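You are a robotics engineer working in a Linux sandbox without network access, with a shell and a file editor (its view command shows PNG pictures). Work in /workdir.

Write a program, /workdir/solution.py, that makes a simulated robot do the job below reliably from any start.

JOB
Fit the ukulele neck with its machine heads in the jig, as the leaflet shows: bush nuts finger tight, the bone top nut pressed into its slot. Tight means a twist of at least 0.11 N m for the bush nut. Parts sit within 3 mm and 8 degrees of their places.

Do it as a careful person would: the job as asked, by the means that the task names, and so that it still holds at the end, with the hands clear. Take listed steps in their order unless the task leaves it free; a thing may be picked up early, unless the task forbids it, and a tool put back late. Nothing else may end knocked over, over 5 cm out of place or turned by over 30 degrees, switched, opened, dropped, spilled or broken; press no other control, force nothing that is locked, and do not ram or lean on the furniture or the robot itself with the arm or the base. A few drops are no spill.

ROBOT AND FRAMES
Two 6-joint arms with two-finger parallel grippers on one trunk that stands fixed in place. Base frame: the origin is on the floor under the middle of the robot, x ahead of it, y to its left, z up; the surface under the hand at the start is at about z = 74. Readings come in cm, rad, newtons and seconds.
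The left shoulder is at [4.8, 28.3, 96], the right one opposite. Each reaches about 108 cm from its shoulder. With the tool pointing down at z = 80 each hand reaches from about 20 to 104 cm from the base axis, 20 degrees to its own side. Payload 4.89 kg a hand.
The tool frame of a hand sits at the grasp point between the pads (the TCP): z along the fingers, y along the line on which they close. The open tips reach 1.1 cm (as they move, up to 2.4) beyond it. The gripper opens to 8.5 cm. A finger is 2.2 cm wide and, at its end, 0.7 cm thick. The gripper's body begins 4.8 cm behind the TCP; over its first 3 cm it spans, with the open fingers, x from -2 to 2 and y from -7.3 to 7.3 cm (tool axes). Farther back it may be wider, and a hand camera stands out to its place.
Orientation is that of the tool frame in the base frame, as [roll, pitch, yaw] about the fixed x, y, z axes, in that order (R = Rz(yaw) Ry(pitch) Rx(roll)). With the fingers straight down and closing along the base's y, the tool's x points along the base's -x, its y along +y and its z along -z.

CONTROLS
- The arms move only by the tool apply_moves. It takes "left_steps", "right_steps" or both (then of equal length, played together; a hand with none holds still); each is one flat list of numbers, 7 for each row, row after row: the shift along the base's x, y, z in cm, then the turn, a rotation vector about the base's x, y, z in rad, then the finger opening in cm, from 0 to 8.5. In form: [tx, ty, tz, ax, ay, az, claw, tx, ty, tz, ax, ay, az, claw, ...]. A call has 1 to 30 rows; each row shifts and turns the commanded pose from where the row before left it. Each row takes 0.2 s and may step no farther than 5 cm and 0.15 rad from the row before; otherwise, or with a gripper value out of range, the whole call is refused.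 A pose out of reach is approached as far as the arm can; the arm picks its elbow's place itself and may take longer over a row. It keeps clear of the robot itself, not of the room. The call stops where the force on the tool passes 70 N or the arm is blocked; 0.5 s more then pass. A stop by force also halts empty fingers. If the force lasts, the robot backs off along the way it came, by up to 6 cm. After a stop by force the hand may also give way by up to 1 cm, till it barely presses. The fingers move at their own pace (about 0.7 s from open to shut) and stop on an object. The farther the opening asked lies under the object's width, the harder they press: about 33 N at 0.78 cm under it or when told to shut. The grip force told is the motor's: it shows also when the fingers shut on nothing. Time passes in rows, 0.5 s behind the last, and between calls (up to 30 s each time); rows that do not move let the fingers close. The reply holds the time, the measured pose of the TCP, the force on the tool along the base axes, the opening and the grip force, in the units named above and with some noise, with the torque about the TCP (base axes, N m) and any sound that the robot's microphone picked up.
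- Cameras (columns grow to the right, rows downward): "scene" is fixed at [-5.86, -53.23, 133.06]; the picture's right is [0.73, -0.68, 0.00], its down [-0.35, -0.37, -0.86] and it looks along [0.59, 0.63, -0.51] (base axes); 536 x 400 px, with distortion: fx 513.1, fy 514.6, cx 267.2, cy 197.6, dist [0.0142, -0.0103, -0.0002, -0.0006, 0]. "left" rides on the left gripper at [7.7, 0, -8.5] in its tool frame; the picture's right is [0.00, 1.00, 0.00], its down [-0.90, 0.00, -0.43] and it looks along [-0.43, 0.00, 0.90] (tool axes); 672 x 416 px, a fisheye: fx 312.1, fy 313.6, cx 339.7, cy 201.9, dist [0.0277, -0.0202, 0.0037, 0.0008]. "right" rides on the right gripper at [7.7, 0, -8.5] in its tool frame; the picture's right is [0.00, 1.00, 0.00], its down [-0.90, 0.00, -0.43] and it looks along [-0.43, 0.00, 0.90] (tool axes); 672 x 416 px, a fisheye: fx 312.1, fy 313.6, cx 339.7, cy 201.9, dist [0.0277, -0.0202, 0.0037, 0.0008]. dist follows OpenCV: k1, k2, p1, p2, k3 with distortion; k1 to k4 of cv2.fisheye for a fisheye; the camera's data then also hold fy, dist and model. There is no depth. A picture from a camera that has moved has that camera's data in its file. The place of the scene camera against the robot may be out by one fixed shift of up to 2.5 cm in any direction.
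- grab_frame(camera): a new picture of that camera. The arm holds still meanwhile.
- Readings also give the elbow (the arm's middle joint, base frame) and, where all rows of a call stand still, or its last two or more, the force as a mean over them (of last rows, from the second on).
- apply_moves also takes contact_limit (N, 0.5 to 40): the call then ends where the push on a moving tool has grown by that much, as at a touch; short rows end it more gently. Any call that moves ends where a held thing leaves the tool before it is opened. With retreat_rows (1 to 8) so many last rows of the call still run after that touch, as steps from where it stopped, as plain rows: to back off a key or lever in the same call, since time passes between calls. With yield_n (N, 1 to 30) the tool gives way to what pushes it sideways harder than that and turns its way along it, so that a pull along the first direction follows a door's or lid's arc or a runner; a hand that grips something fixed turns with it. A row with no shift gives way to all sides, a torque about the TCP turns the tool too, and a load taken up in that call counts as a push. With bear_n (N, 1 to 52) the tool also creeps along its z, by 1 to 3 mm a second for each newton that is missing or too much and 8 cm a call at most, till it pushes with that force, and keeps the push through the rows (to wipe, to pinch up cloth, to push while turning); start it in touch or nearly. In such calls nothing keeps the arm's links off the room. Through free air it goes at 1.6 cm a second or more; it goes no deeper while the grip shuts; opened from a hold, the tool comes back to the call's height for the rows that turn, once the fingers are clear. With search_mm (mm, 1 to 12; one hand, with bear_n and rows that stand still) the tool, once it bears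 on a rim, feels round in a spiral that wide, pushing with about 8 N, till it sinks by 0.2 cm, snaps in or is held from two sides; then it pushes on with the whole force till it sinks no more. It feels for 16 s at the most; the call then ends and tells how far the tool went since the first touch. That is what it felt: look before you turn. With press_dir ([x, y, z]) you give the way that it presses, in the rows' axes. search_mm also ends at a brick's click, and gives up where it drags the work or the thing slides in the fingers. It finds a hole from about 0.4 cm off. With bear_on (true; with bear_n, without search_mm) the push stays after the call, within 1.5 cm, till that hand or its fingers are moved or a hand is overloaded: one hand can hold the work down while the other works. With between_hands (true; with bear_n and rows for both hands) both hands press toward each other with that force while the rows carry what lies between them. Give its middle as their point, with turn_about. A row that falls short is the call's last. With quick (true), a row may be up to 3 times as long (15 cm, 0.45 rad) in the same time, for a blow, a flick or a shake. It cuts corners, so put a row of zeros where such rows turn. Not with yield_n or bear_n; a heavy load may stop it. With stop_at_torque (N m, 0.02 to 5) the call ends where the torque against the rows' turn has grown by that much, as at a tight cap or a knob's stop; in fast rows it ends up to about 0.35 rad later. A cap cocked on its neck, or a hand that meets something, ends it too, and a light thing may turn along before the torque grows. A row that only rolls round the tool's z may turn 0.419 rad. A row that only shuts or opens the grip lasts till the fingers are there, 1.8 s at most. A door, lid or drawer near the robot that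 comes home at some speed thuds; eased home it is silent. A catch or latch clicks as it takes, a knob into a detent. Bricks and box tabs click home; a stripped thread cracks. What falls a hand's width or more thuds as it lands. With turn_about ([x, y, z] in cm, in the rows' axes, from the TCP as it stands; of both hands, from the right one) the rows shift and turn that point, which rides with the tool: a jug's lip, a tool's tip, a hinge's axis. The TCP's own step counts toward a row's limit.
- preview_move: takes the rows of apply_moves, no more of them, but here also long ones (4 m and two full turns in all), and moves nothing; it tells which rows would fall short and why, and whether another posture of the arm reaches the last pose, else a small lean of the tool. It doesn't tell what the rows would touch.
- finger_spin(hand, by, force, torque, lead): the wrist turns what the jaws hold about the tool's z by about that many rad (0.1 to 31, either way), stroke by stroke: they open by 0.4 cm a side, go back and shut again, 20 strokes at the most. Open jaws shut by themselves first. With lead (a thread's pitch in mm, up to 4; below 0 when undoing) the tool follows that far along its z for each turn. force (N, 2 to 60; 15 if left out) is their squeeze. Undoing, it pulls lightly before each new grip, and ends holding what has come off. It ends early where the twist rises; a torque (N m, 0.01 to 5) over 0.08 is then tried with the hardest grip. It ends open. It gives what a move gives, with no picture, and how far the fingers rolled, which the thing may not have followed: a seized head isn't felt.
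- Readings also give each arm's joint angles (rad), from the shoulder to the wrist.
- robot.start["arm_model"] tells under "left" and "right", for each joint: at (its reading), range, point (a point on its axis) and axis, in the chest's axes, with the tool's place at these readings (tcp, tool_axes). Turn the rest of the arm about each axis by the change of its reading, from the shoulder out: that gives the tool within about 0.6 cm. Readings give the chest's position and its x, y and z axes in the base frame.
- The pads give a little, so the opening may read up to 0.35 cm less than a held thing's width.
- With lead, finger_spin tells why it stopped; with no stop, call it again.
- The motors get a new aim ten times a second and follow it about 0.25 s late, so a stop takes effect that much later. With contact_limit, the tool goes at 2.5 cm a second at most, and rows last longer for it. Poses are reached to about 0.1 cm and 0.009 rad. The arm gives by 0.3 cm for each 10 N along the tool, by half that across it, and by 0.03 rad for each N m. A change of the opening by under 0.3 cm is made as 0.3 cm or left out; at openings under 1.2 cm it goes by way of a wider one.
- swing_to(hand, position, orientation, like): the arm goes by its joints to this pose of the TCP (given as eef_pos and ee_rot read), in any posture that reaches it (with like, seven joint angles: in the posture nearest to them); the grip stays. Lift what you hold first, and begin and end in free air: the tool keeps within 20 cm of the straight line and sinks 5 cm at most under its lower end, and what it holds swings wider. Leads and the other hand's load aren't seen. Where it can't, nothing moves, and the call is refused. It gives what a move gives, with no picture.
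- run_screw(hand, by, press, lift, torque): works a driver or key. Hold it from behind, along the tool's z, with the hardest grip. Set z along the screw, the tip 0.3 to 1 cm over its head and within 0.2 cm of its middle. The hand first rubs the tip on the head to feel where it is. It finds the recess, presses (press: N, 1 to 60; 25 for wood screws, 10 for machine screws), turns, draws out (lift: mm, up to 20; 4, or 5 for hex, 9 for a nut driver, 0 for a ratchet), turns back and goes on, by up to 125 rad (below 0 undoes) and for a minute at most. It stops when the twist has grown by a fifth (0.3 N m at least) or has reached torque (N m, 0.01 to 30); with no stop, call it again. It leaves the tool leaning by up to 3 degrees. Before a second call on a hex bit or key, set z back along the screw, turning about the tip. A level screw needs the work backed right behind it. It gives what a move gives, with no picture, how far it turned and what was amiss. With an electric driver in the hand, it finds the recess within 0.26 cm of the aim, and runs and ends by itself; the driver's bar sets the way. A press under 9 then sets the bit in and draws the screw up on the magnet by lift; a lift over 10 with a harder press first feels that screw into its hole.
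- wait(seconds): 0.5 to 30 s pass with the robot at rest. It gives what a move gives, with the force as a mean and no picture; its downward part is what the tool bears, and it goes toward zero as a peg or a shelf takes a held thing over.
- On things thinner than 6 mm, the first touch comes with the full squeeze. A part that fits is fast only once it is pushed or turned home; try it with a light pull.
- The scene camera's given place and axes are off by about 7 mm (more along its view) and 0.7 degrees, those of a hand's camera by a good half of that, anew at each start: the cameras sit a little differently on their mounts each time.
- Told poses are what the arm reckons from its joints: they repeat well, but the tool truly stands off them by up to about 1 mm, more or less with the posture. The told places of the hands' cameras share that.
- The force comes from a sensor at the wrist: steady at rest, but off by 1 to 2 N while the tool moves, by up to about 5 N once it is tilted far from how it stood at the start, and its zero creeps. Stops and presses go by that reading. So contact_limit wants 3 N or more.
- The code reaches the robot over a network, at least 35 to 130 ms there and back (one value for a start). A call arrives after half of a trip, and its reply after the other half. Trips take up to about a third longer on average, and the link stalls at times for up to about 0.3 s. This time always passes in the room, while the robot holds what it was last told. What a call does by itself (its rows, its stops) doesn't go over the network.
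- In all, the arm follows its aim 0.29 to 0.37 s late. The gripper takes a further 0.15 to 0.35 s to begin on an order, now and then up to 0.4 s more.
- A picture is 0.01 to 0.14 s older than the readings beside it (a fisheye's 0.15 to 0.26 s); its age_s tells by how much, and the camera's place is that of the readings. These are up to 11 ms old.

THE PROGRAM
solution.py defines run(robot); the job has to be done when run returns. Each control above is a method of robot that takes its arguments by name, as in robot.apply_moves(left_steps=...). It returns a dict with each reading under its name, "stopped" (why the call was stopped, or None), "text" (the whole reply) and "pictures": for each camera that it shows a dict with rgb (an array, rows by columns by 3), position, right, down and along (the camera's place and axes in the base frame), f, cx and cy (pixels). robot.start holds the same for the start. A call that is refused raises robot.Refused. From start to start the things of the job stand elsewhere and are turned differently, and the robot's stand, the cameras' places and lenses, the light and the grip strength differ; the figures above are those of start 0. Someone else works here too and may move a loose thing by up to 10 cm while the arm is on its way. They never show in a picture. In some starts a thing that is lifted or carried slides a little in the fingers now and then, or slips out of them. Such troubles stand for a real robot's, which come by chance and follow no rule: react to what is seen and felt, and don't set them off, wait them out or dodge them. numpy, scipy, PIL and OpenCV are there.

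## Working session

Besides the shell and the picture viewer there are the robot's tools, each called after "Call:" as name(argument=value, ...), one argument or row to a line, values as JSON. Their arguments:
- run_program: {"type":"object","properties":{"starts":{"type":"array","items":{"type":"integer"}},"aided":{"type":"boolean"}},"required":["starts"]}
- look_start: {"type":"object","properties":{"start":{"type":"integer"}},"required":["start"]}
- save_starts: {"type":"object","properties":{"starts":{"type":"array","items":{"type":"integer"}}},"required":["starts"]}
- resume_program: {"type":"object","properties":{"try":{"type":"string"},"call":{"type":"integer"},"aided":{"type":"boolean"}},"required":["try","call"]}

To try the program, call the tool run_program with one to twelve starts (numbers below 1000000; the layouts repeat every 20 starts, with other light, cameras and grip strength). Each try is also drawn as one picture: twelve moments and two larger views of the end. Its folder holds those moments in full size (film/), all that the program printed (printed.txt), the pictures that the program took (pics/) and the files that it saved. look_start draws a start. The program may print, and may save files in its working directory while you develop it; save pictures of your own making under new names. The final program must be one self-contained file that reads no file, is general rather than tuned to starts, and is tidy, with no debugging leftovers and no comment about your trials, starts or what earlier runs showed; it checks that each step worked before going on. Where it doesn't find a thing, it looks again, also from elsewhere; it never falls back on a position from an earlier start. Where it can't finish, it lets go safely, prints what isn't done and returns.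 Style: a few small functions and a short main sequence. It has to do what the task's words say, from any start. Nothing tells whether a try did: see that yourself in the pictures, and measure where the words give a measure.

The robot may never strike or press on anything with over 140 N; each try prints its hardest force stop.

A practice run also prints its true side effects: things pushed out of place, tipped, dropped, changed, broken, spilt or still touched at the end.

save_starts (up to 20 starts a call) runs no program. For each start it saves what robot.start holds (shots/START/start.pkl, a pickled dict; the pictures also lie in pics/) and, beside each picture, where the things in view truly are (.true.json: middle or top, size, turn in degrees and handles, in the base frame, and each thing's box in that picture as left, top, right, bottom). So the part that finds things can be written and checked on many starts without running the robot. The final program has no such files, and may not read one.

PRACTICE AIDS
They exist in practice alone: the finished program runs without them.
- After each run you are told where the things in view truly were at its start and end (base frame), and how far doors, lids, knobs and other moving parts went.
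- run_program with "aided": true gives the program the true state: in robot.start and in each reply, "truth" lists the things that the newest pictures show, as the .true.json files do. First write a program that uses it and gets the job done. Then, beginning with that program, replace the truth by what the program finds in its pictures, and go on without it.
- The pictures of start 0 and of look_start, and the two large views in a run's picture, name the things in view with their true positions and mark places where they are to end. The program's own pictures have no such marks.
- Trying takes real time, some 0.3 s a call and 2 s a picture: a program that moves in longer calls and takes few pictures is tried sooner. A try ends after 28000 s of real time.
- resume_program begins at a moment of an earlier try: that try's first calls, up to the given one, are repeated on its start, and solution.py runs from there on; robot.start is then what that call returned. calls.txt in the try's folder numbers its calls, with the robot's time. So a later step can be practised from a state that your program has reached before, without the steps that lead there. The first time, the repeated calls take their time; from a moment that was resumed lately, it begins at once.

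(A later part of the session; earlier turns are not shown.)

```bash
cd /workdir && ls && ls src runs && cat src/p1_geom.py src/p2_models.py src/p3_view.py
```

```text
pics
runs
shots
solution.py
src
start0
tr.py
v
vt.py
runs:
002_start1
003_start0
004_start0
005_start0
006_start0
006_start1
006_start12
006_start2

src:
cal1.py
cal2.py
cal3.py
cal4.py
cal5.py
collect.py
dev.py
p1_geom.py
p2_models.py
p3_view.py
t1.py
t2.py
t3.py
v1.py
vt.py
"""Fits machine heads, neck, washers, bush nuts and bone nut together in the headstock jig.

Lengths are in cm, angles in rad. Each part is known by an edge model, which is fitted to
pictures of the hand cameras; each camera is first calibrated on its own fingers.
"""
from functools import cached_property
from itertools import product

import cv2
import numpy as np
from scipy import ndimage
from scipy.spatial.transform import Rotation

X, Y, Z = np.eye(3)
PI = np.pi


# ---------------------------------------------------------------- geometry

def turn(vector):
    return Rotation.from_rotvec(vector).as_matrix()


def turn_of(matrix):
    return Rotation.from_matrix(matrix).as_rotvec()


def norm(v):
    return np.linalg.norm(v, axis=-1)


def unit(v):
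    return v / (norm(v)[..., None] + 1e-12)


def wrap(angle, period=2 * PI):
    return (angle + period / 2) % period - period / 2


def bearing(v):
    return np.arctan2(v[1], v[0])


def between(a, b):
    """The angle between two unit vectors."""
    return np.arccos(np.clip(a @ b, -1, 1))


def swing(a, b):
    """The least rotation that takes unit vector a to b."""
    return turn(unit(np.cross(a, b)) * between(a, b))


def at_height(p, z):
    return np.array([p[0], p[1], z])


def span(half, step):
    return np.arange(-round(half / step), round(half / step) + 1) * step


class Pose:
    def __init__(self, p=(0, 0, 0), R=np.eye(3)):
        self.p, self.R = np.array(p, float), np.array(R, float)

    def __call__(self, points):
        return np.asarray(points) @ self.R.T + self.p

    def __mul__(self, other):
        return Pose(self(other.p), self.R @ other.R)

    def __add__(self, shift):
        return Pose(self.p + shift, self.R)

    @property
    def inverse(self):
        return Pose(-self.p @ self.R, self.R.T)

    @property
    def up(self):
        return self.R[:, 2]

    @property
    def yaw(self):
        return bearing(self.R[:, 0])

    @property
    def tilt(self):
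        return between(self.up, Z)


# ---------------------------------------------------------------- edge models
# A model is an array with a row for each edge point: place, direction, the normals of the two
# faces that meet there, and a flag for edges that show only as an outline.

def line(a, b, n1=Z, n2=Z, gap=0.15, outline_only=False):
    a, b = np.array(a, float), np.array(b, float)
    count = max(1, round(norm(b - a) / gap))
    return np.array([[*(a + (b - a) * (k + 0.5) / count), *unit(b - a), *n1, *n2, outline_only]
                     for k in range(count)])


def face(corners, z, gap=0.15, side=1):
    """The rim of a flat figure, seen from above (or from below, with side -1)."""
    points = [at_height(c, z) for c in corners]
    return np.vstack([line(a, b, side * Z, side * Z, gap) for a, b in zip(points, points[1:] + points[:1])])


def prism(corners, low, high, gap=0.15, rims=(0, 1)):
    points = np.array([at_height(c, 0) for c in corners])
    nexts = np.roll(points, -1, 0)
    normals = unit(np.cross(nexts - points, Z))
    edges = []
    for a, b, n, before in zip(points, nexts, normals, np.roll(normals, 1, 0)):
        edges.append(line(a + low * Z, a + high * Z, n, before, gap, n @ before > 0.7))
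        for rim in rims:
            z, cap = ((low, -Z), (high, Z))[rim]
            edges.append(line(a + z * Z, b + z * Z, cap, n, gap))
    return np.vstack(edges)


def ring(radius, sides=20, x=0, y=0):
    return [(x + radius * np.cos(a), y + radius * np.sin(a)) for a in np.arange(sides) * 2 * PI / sides]


def box(half_x, half_y, x=0, y=0):
    return [(x + half_x * i, y + half_y * j) for i, j in ((-1, -1), (1, -1), (1, 1), (-1, 1))]


def moved(model, pose):
    return np.hstack([pose(model[:, :3]), *(model[:, i:i + 3] @ pose.R.T for i in (3, 6, 9)), model[:, 12:]])


# ---------------------------------------------------------------- pictures and fitting

def tip_length(width):
    """How far the fingertips reach beyond the TCP at an opening."""
    return 5.7 * np.sqrt(1 - ((width - 1.2) / 11.4) ** 2) - 3.27


class View:
    """A hand camera's picture, with the poses of camera and tool."""

    def __init__(self, picture, camera, tool=None, width=None):
        self.rgb, self.camera, self.tool, self.width = picture["rgb"], camera, tool, width
        self.focal = np.array([picture["f"], picture["fy"]])
        self.centre = np.array([picture["cx"], picture["cy"]])
        self.lens = [*picture["dist"][::-1], 1]
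        self.size = np.array(self.rgb.shape[1::-1])
        lab = cv2.cvtColor(self.rgb.astype(np.float32) / 255, cv2.COLOR_RGB2Lab)
        self.image = cv2.GaussianBlur(lab * np.float32([1, 1.3, 1.3]), (0, 0), 0.7)

    def project(self, points):
        q = (points - self.camera.p) @ self.camera.R
        radius = norm(q[..., :2]) + 1e-9
        angle = np.arctan2(radius, q[..., 2])
        return self.centre + self.focal * q[..., :2] * (angle * np.polyval(self.lens, angle ** 2) / radius)[..., None]

    def sample(self, pixels, image=None):
        pixels = pixels.astype(np.float32)
        return cv2.remap(self.image if image is None else image, pixels[..., 0], pixels[..., 1], cv2.INTER_CUBIC)

    def sees(self, points):
        """Which points lie in the picture and not behind the gripper."""
        pixels = self.project(points)
        seen = (pixels > 6).all(-1) & (pixels < self.size - 6).all(-1) & (norm(pixels - self.centre) < 320)
        if self.tool is None:
            return seen
        eye, tip, half = self.tool.inverse(self.camera.p), tip_length(self.width), self.width / 2
        rays = self.tool.inverse(points) - eye + 1e-9
        blocks = [((-1.15, half - 0.04, -9), (1.15, half + 0.8, tip + 0.03)),
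                  ((-0.9, half + 0.5, -9), (0.9, half + 1.5, tip - 0.7)),
                  ((-2.1, max(half - 1.5, 0), -9), (2.1, half + 4.5, tip - 3.7)), ((-3.8, 0, -9), (3.8, 7, -6.3))]
        for (low, high), side in product(blocks, (1, -1)):
            a, b = (np.multiply(low, (1, side, 1)) - eye) / rays, (np.multiply(high, (1, side, 1)) - eye) / rays
            seen &= np.minimum(a, b).max(-1) > np.minimum(np.maximum(a, b).min(-1), 1)
        return seen

    def edges(self, model, pose):
        """The model's visible edge points, their pixels and the unit normals in the picture."""
        to_eye = unit(pose.inverse(self.camera.p) - model[:, :3])
        first, second = ((to_eye * model[:, i:i + 3]).sum(1) > 0 for i in (6, 9))
        model = model[np.where(model[:, 12], first ^ second, first | second)]
        model = model[self.sees(pose(model[:, :3]))]
        points = pose(model[:, :3])
        pixels = self.project(points)
        along = self.project(points + 0.01 * model[:, 3:6] @ pose.R.T) - pixels
        length = norm(along) * norm(points - self.camera.p) / (0.01 * self.focal[0])
        return points, pixels, unit(along)[:, ::-1] * (1, -1), np.minimum(length, 1)

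    def nearest_edge(self, pixels, normals, reach):
        """Along each normal, the offset of the likeliest edge (pixels) and its contrast."""
        steps = span(reach + 1, 0.5)
        across = pixels[:, None] + steps[:, None] * normals[:, None]
        profile = sum(self.sample(across + k * normals[:, None, ::-1] * (1, -1)) for k in (-1, 0, 1)) / 3
        slope = norm(profile[:, 2:] - profile[:, :-2])
        before, here, after = slope[:, :-2], slope[:, 1:-1], slope[:, 2:]
        merit = (here >= np.maximum(before, after)) * np.sqrt(here) * np.exp(-0.5 * (steps[2:-2] / reach) ** 2)
        best = np.arange(len(pixels)), merit.argmax(1)
        fine = 0.25 * (after - before)[best] / (2 * here - before - after + 1e-6)[best]
        return steps[2:-2][best[1]] + np.clip(fine, -0.25, 0.25), here[best] * (merit[best] > 0)

    @cached_property
    def edge_maps(self):
        """For eight directions, how clearly an edge runs across each pixel (0 to 1)."""
        dx, dy = (cv2.Sobel(self.image, -1, *order) / 8 for order in ((1, 0), (0, 1)))
        xx, xy, yy = ((a * b) @ np.ones(3, np.float32) for a, b in ((dx, dx), (dx, dy), (dy, dy)))
        power = xx + yy + 1e-6
        maps = [(xx * c * c + 2 * xy * c * s + yy * s * s) / power for c, s in np.float32(ring(1, 16)[:8])]
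        return np.array([cv2.dilate(m ** 3 * power / (power + CONTRAST ** 2), np.ones((3, 3))) for m in maps])


CONTRAST = 3.0
FREE = (1, 1, 1, 0.5, 0.5, 0.5)
LEVEL = (1, 1, 1, 0.001, 0.001, 0.5)


def fit(model, pose, views, give=FREE, reaches=(4, 3, 2, 2)):
    """Pulls the model onto the edges in the views; `give` is how far each freedom may yield."""
    start = pose
    for reach in reaches:
        rows, offsets, weights = [np.zeros((0, 6))], [[]], [[]]
        for view in views:
            points, pixels, normals, length = view.edges(model, pose)
            if len(points):
                offset, contrast = view.nearest_edge(pixels, normals, reach)
                slope = ((view.project(points[:, None] + 0.01 * np.eye(3)) - pixels[:, None]) * normals[:, None]).sum(-1)
                rows.append(100 * np.hstack([slope, np.cross(points - pose.p, slope)]))
                offsets.append(offset)
                weights.append(length * contrast ** 2 / (contrast ** 2 + CONTRAST ** 2))
        rows, offsets, weights = map(np.concatenate, (rows, offsets, weights))
        stiffness, step = 1 / np.square(give), np.zeros(6)
        drift = np.r_[pose.p - start.p, turn_of(pose.R @ start.R.T)]
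        for scale in (reach, reach / 2, reach / 4, reach / 4):
            w = weights / (1 + ((offsets - rows @ step) / scale) ** 2)
            step = np.linalg.solve(rows.T * w @ rows + np.diag(stiffness), rows.T * w @ offsets - stiffness * drift)
        pose = Pose(pose.p + step[:3], turn(step[3:]) @ pose.R)
    return pose


def match(model, pose, views):
    """The share of the model's visible edges that the views bear out."""
    found, total = 0, 10
    for view in views:
        points, pixels, normals, length = view.edges(model, pose)
        if len(points):
            offset, contrast = view.nearest_edge(pixels, normals, 2)
            found += length @ (np.exp(-0.5 * (offset / 0.8) ** 2) * contrast ** 2 / (contrast ** 2 + CONTRAST ** 2))
            total += length.sum()
    return found / total


def search(model, views, poses, shifts, give=FREE, keep=6):
    """Tries the model in these poses with all the shifts, refines the best and gives (match, pose)."""
    trials = []
    for pose in poses:
        votes, total = np.zeros(len(shifts)), 10
        for view in views:
            _, pixels, normals, length = view.edges(model, pose)
            direction = np.rint(np.arctan2(normals[:, 1], normals[:, 0]) * 8 / PI).astype(int) % 8
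            index = direction * view.size.prod() + np.rint(pixels).astype(int) @ (1, view.size[0])
            slides = np.rint(view.project(pose.p + shifts) - view.project(pose.p)).astype(int) @ (1, view.size[0])
            votes += view.edge_maps.take(slides[:, None] + index, mode="clip") @ length
            total += length.sum()
        trials.append((votes.max() / total, pose + shifts[votes.argmax()]))
    trials.sort(key=lambda trial: -trial[0])
    poses = [fit(model, pose, views, give) for _, pose in trials[:keep]]
    return max(((match(model, pose, views), pose) for pose in poses), key=lambda trial: trial[0])


def shifts(half_xy, step, heights=(0,)):
    return np.array(list(product(span(half_xy, step), span(half_xy, step), heights)))


FINGERS = np.vstack([line(np.multiply(a, (1, side, 1)), np.multiply(b, (1, side, 1)), X, X, 0.1) for side in (1, -1)
                     for a, b in (((1.087, 4.40, 0.818), (1.087, 4.86, 0.818)),
                                  ((0.75, 4.272, 1.120), (-0.75, 4.272, 1.112)),
                                  ((-1.096, 4.272, 0.6), (-1.078, 4.272, -2.4)),
                                  ((1.088, 4.429, 0.6), (1.106, 4.429, -2.4)),
                                  ((1.088, 4.942, 0.6), (1.106, 4.942, -2.4)),
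                                  ((1.107, 4.48, -2.623), (1.107, 4.87, -2.623)))])


def camera_mount(pictures, told):
    """The camera's true pose on the tool, from where the open fingers show in its pictures."""
    view = View(dict(pictures[0], rgb=np.median([p["rgb"] for p in pictures], 0)), told)
    guesses = [Pose(p) for p in shifts(1.2, 0.3, span(1.2, 0.3))]
    quality, fingers = search(FINGERS, [view], guesses, shifts(0.14, 0.07), (1, 1, 1, 0.02, 0.02, 0.02), 12)
    return quality, fit(FINGERS, fingers, [view], (1, 1, 1, 0.1, 0.1, 0.1), (2, 2, 2)).inverse * told
```

```bash
cd /workdir && cat src/dev.py src/t3.py src/collect.py src/cal1.py tr.py
```

```text
import sys,glob,pickle,time,os
os.environ['OMP_NUM_THREADS']='1';os.environ['OPENBLAS_NUM_THREADS']='1'
for f in sorted(glob.glob('/workdir/src/p[0-9]_*.py')): exec(compile(open(f).read(),f,'exec'))
from vt import tile
np.set_printoptions(suppress=True,precision=3,linewidth=200)
Pose.__repr__=lambda s:f"<{s.p.round(2)} yaw {np.degrees(s.yaw):.1f} tilt {np.degrees(s.tilt):.1f}>"
def loadrun(d):
    LOG,TR=pickle.load(open(d+'/log.pkl','rb'))
    fs=sorted(f for f in glob.glob(d+'/pics/*.png') if '/000_' not in f)
    assert len(fs)==len(LOG)
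    for f,p in zip(fs,LOG):
        p['file']=f;p['tool']=Pose(p['p'],p['R']);p['told']=Pose(p['position'],Rotation.from_matrix(np.array([p['right'],p['down'],p['along']]).T).as_matrix())
        p['rgb']=cv2.imread(f)[:,:,::-1].copy()
    if os.path.exists(d+'/mount.pkl'): M={k:Pose(*v) for k,v in pickle.load(open(d+'/mount.pkl','rb')).items()}
    else:
        M={}
        for side in('left','right'):
            ps=[p for p in LOG if p['side']==side and p['tag']=='survey'];q,M[side]=camera_mount(ps,ps[0]['tool'].inverse*ps[0]['told']);print(d,side,round(q,2),M[side].p,np.degrees(Rotation.from_matrix(M[side].R).as_euler('xyz')))
        pickle.dump({k:(m.p,m.R) for k,m in M.items()},open(d+'/mount.pkl','wb'))
    for p in LOG: p['mount']=M[p['side']]
    return LOG,TR
def view(p): return View(p,p['tool']*p['mount'],p['tool'],p['width'])
def groups(LOG,name):
    ps=[p for p in LOG if p['tag']==name];return [ps[i:i+3] for i in range(0,len(ps),3)]
def draw(v,model,pose,half=45,S=4,c=None,dots=True):
    c=np.round(v.project(pose.p if c is None else c)).astype(int)
    im=cv2.warpAffine(v.rgb[:,:,::-1].astype(np.uint8),np.array([[S,0,S*(half-c[0])],[0,S,S*(half-c[1])]],float),(2*half*S,2*half*S),flags=cv2.INTER_CUBIC)
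    if model is not None and dots:
        for q in v.edges(model,pose)[1]: cv2.circle(im,tuple(np.round((q-c+half)*S).astype(int)),1,(0,255,0),-1)
    return im
from dev import *
from scipy.optimize import least_squares
ALONG_X=Pose((0,0,0),turn(PI/2*Y))
def oval(hx,hy,x,y,r=None):
    return [(x+hx*np.cos(a),y+hx*np.sin(a)+(hy-hx)*np.sign(np.sin(a))) for a in (np.arange(16)+.5)*PI/8]
def head(D):
    b,h,rb,zb,rp,zp,ky,kz,bx,bw,bl,bt,rs=D
    return np.vstack([prism(box(b,b),0,h,rims=(1,),gap=.17),prism(ring(rb),h+.2,zb,rims=(),gap=.17),prism(ring(rp),zb+.2,zp,rims=(1,),gap=.17),
      prism(oval(bw,bl,bx,ky),kz-bt,kz+bt,gap=.17),moved(prism(ring(rs,20,-kz,ky),1.3,2.6,rims=(),gap=.17),ALONG_X)])
def nut(D):
    a,h,r=D;return np.vstack([prism(ring(a,6),-h,h,gap=.13),face(ring(r),h,.13),face(ring(r),-h,.13,-1)])
def washer(D):
    a,r=D;return np.vstack([prism(ring(a,32),-.1,.1,rims=(1,)),face(ring(r),.1)])
def bone(D):
    a,b,c=D;return prism(box(a,b),-c,c,gap=.127)
M={'machine head':(head,[1,1.05,.48,3,.3,4.55,-.45,.6,3.35,.7,.9,.25,.15]),'bush nut':(nut,[.924,.45,.5]),'bush washer':(washer,[.94,.53]),'bone top nut':(bone,[.3,1.8,.55])}
def spread(step,most):
    out=[np.eye(3)]
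    for t in np.arange(step,most+1e-6,step):
        n=round(2*PI*np.sin(t)/step);out+=[turn(t*np.array([*c,0])) for c in ring(1,n)]
    return out
ROT={'machine head':[turn(a*Z) for a in np.arange(72)*PI/36],'bush nut':[R@turn(a*Z) for R in spread(PI/10,PI/2) for a in(0,PI/9,-PI/9)],'bush washer':spread(.2,.6),
 'bone top nut':[turn(a*Z)@turn(b*X)@turn(c*Y) for a in np.arange(24)*PI/24 for b in(-.4,-.2,0,.2,.4) for c in(0,PI/2)]}
if __name__=='__main__':
  runs=[loadrun(d)[0] for d in sorted(glob.glob('runs/006*'))]
  for name,(f,D) in M.items():
    D=np.array(D,float);S=[];ims=[]
    for LOG in runs:
        for g in groups(LOG,name):
            t=g[0]['thing'];c=np.array(t['centre']);V=[view(p) for p in g]
            if name=='machine head': c=at_height(g[0]['p'],74)
            t0=time.time();q,P=search(f(D),V,[Pose(c,R) for R in ROT[name]],shifts(.4,.1,(-.2,0,.2)))
            print(name,t['centre'],t['yaw'],t['tilt'],'->%.2f'%q,P,'%.1fs'%(time.time()-t0))
            if q>.4: S.append([V,P])
    for it in range(4):
        A=[];b=[]
        m=f(D);dm=[(f(D+1e-3*e)[:,:3]-m[:,:3])/1e-3 for e in np.eye(len(D))]
        for s in S:
            V,P=s;s[1]=P=fit(m,P,V,reaches=(2,2));JD=[];JP=[];o=[]
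            for v in V:
                pts,px,n,l=v.edges(m,P);idx=[np.argmin(norm(P(m[:,:3])-p)) for p in pts];off,c=v.nearest_edge(px,n,2.5);w=np.sqrt(l*c**2/(c**2+9)/(1+(off/.7)**2))
                sl=((v.project(pts[:,None]+.01*np.eye(3))-px[:,None])*n[:,None]).sum(-1)*100
                JP.append(np.hstack([sl,np.cross(pts-P.p,sl)])*w[:,None]);JD.append(np.array([((d[idx]@P.R.T)*sl).sum(1) for d in dm]).T*w[:,None]);o.append(off*w)
            JP,JD,o=map(np.concatenate,(JP,JD,o))
            if name=='machine head': JP=JP[:,[0,1,5]];JD=JD;o=o
            K=lambda B:B-JP@np.linalg.lstsq(JP,B,rcond=1e-3)[0];A.append(K(JD));b.append(K(o))
        D=D+np.linalg.lstsq(np.vstack(A+[np.eye(len(D))*10]),np.r_[np.concatenate(b),np.zeros(len(D))],rcond=None)[0]
    print(name,'D',D, np.array([match(f(D),P,V) for V,P in S]))
    cv2.imwrite(f'v/m_{name[-4:].strip()}{len(D)}.png',tile([draw(v,f(D),P,75 if name[0]=='m' else 45,3 if name[0]=='m' else 3,c=P([1,0,1.5]) if name[0]=='m' else None) for V,P in S[:(2 if name[0]=='m' else 12)] for v in V],3 if name[0]=='m' else 6))
import numpy as np, pickle, os, time, json
from scipy.spatial.transform import Rotation as Rot
np.set_printoptions(suppress=True,precision=3,linewidth=200)
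DOWN=np.diag([-1.,1,-1])
def turn(v): return Rot.from_rotvec(v).as_matrix()
def tool(yaw=0,pitch=0): return turn([0,0,yaw])@turn([0,pitch,0])@DOWN
LOG=[]
class H:
    def __init__(s,robot,side):
        s.r=robot;s.side=side;s.take(robot.start);s.claw=8.5;s.base=np.array([6,42 if side=='left' else -42])
    def take(s,rep):
        s.p=np.array(rep[s.side+'_eef_pos']);s.R=Rot.from_euler('xyz',rep[s.side+'_ee_rot']).as_matrix();s.rep=rep
    def az(s,p): d=np.array(p[:2])-s.base;return np.arctan2(d[1],d[0])
    def yaw(s,p,R):
        a=s.az(p);return a+(np.arctan2(-R[0,1],R[1,1])-a+np.pi)%(2*np.pi)-np.pi
    def go(s,p,R=None,claw=None,step=4.5,**kw):
        R=s.R if R is None else R
        if claw is not None: s.claw=claw
        p=np.array(p,float);y0,y1=s.yaw(s.p,s.R),s.yaw(p,R)
        A=turn([0,0,-y0])@s.R;w=Rot.from_matrix(turn([0,0,-y1])@R@A.T).as_rotvec()
        n=int(max(1,np.ceil(np.linalg.norm(p-s.p)/step),np.ceil((abs(y1-y0)+np.linalg.norm(w))/.145)))
        Rs=[turn([0,0,y0+(y1-y0)*k/n])@turn(w*k/n)@A for k in range(n+1)]
        rows=[[*((p-s.p)/n),*Rot.from_matrix(b@a.T).as_rotvec(),s.claw] for a,b in zip(Rs,Rs[1:])]
        for i in range(0,n,30):
            s.take(s.r.apply_moves(**{s.side+'_steps':[float(x) for r in rows[i:i+30] for x in r]},**kw))
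        if np.linalg.norm(s.p-p)>.4 or s.rep['stopped']: print('SHORT',s.side,p,s.p,s.rep['stopped'])
    def shot(s,tag):
        g=s.r.grab_frame(camera=s.side);pic=dict(g['pictures'][s.side]);pic.update(tag=tag,side=s.side,p=s.p,R=s.R,truth=g['truth'],width=s.rep[s.side+'_grip_width'],q=s.rep[s.side+'_joint angles'])
        del pic['rgb'];LOG.append(pic)
        for t in g['truth']: TR[(t['name'],round(t['centre'][0]),round(t['centre'][1]))]=t
    def park(s): s.go(s.p*[1,1,0]+[0,0,max(95,s.p[2])]);s.go([45,s.base[1]*1.2,100],tool())
    def reach(s,p): return np.hypot(*(np.array(p[:2])-s.base))<89
TR={}
def run(robot):
    t0=time.time()
    L=H(robot,'left');R=H(robot,'right')
    R.park()
    for h,ys in ((L,(36,14)),(R,(-30,-8))):
        for x,y in ((48,ys[0]),(69,ys[0]),(69,ys[1]),(48,ys[1])):
            h.go([x,y,95],tool(0,.2));h.shot('survey')
        h.park()
    lf=[t for t in TR.values() if t['name']=='address label'][0]['centre']
    jig=np.array([lf[0]+5.25,lf[1]-24.35,75.2])
    parts=[t for t in TR.values() if t['name'] in('machine head','bush nut','bone top nut')]+[t for t in TR.values() if t['name']=='bush washer' and (t['tilt']>3 or t['centre'][1]>lf[1]-44)]
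    for h in (L,R):
        if h.reach(jig+[3,0,0]):
            h.go([*jig[:2],92]);a=h.az(jig)
            for yaw,pitch,z,d in ((-2,0,83,1),(0,0,83,1),(2,0,83,1),(1,.4,88,0),(0,-.5,81,0),(-1,.2,92,0)):
                h.go([jig[0],jig[1],z]+turn([0,0,a+yaw])@[d,0,0],tool(a+yaw,pitch));h.shot('jig')
        mine=[t for t in parts if (t['centre'][1]>jig[1]-8)==(h is L)]
        k=1
        for t in sorted(mine,key=lambda t:t['centre'][1]):
            c=np.array(t['centre']);c[2]=84
            if t['name']=='machine head': c[:2]+=1.55*np.array([np.sin(np.radians(t['yaw'])),-np.cos(np.radians(t['yaw']))])
            for yaw in (-1.6*k,0,1.6*k):
                h.go(c,tool(h.az(c)+yaw));h.shot(t['name']);LOG[-1]['thing']=t
            k=-k
        if h is R:
            t=[t for t in TR.values() if t['name']=='ukulele neck'][0];y=np.radians(t['yaw']);u=np.array([np.cos(y),np.sin(y),0])
            for s in (0,-13):
                c=np.array(t['centre'])+u*s;c[2]=88
                if not h.reach(c): continue
                for yaw in (-1.6*k,0,1.6*k):
                    h.go(c,tool(h.az(c)+yaw));h.shot(t['name']);LOG[-1]['thing']=t
                k=-k
        h.park()
    pickle.dump((LOG,TR),open('log.pkl','wb'));print(len(LOG),'pictures',time.time()-t0)
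import sys;sys.path.insert(0,'src')
from v1 import *
from scipy.optimize import least_squares
# jig frame: x along the neck towards the heel, origin on the board between the pockets
D0=np.array([2.6,2.1,1.12,1.12,.4,.7,5.1,4.0,.07])  # px,py,half x,half y,low,high,outer x,outer y,flare
def jig(D,eye):
    px,py,hx,hy,lo,hi,ox,oy,fl=D;E=[]
    def wall(a,b,n,h,shift=0):
        a,b,n=np.array([*a,0.]),np.array([*b,0.]),np.array([*n,0.])
        up=(eye-(a+b)/2)@n<0
        return [(a+(b-a)*k+up*h*Z,unit(b-a)) for k in np.linspace(.12,.88,9)]
    for sx in(-1,1):
        for sy in(-1,1):
            cx,cy=sx*px,sy*py
            for s in(-1,1):
                E+=wall((cx+s*hx,cy-hy),(cx+s*hx,cy+hy),(-s,0),lo)
                E+=wall((cx-hx,cy+s*hy),(cx+hx,cy+s*hy),(0,-s),lo)
            E+=wall((cx-hx,sy*oy),(cx+hx,sy*oy),(0,sy),lo)
            E+=wall((sx*ox,0),(sx*ox,sy*oy),(sx,0),hi)
            E+=wall((0,sy*oy),(sx*1.3,sy*oy),(0,sy),hi)
    return np.array([e[0] for e in E]),np.array([e[1] for e in E])
def bundle(d,side,free=True,D0=D0):
    LOG,TR=loadrun(d);pics=[rgb(p) for p in LOG if p['tag']=='jig' and p['side']==side]
    if not pics: return None
    M=[p['tool'].inv()*p['told'] for p in LOG if p['side']==side];M0=Pose(np.mean([m.p for m in M],0),Rot.from_matrix([m.R for m in M]).mean().as_matrix())
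    if free: print(d,side,'told mount',M0,'sd',np.std([m.p for m in M],0))
    lf=[t for t in TR.values() if t['name']=='address label'][0]['centre']
    J0=Pose([lf[0]+5.25,lf[1]-24.35,75.2],turn(-np.pi/2*Z))
    V=[View(p,None) for p in pics];x=np.zeros(12+9)
    def st(x):
        M=Pose(M0.p+x[:3],turn(x[3:6])@M0.R);J=Pose(J0.p+x[6:9],turn(x[9:12])@J0.R)
        for v,p in zip(V,pics): v.cam=p['tool']*M
        return M,J,D0+x[12:]
    for reach in(14,10,6,4,3,2,2):
        M,J,D=st(x);ms=[]
        for v in V:
            eye=J.inv()(v.cam.p);P,T=jig(D,eye);uv,n,off,g=match(v,J(P),T@J.R.T,reach);ms.append((eye,uv+off[:,None]*n,n,g>12))
        def res(x,raw=False):
            M,J,D=st(x);r=[(((v.project(J(jig(D,e)[0]))-q)*n).sum(1))[ok] for v,(e,q,n,ok) in zip(V,ms)]
            if raw: return r
            return np.concatenate(r+[x[12:]*(1 if reach<5 and free else 1000),x[:12]*.3])
        x=least_squares(res,x,loss='soft_l1',f_scale=reach/8,max_nfev=8).x
    M,J,D=st(x)
    if free: print('  mount',M,'\n  jig',J,'\n  D',D,'mad',[round(np.median(abs(r)),2) for r in res(x,True)])
    return M,J,D
if __name__=='__main__':
    out={}
    for d in sorted(glob.glob('runs/006_*')):
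        for side in('left','right'): out[d,side]=bundle(d,side)
    pickle.dump(out,open('v/cal.pkl','wb'))
import json,pickle,sys
def truth(s):
    out=[];seen=set()
    for c in ('scene','right','left'):
        for t in json.load(open(f'/workdir/shots/{s}/pics/000_{c}.true.json'))['things']:
            k=(t['name'],tuple(t['centre']))
            if k in seen: continue
            seen.add(k); out.append(t)
    return out
if __name__=='__main__':
  for s in range(20):
    d=pickle.load(open(f'shots/{s}/start.pkl','rb'))
    print('== start',s,d['left_eef_pos'],d['right_eef_pos'],d['pictures']['scene']['position'], d['chest position'])
    T=truth(s)
    for n in sorted(set(t['name'] for t in T)):
        print('  ',n, ' '.join(f"{t['centre']}y{t['yaw']:.0f}"+(f"T{t['tilt']}" if t['tilt'] else '') for t in T if t['name']==n))
```

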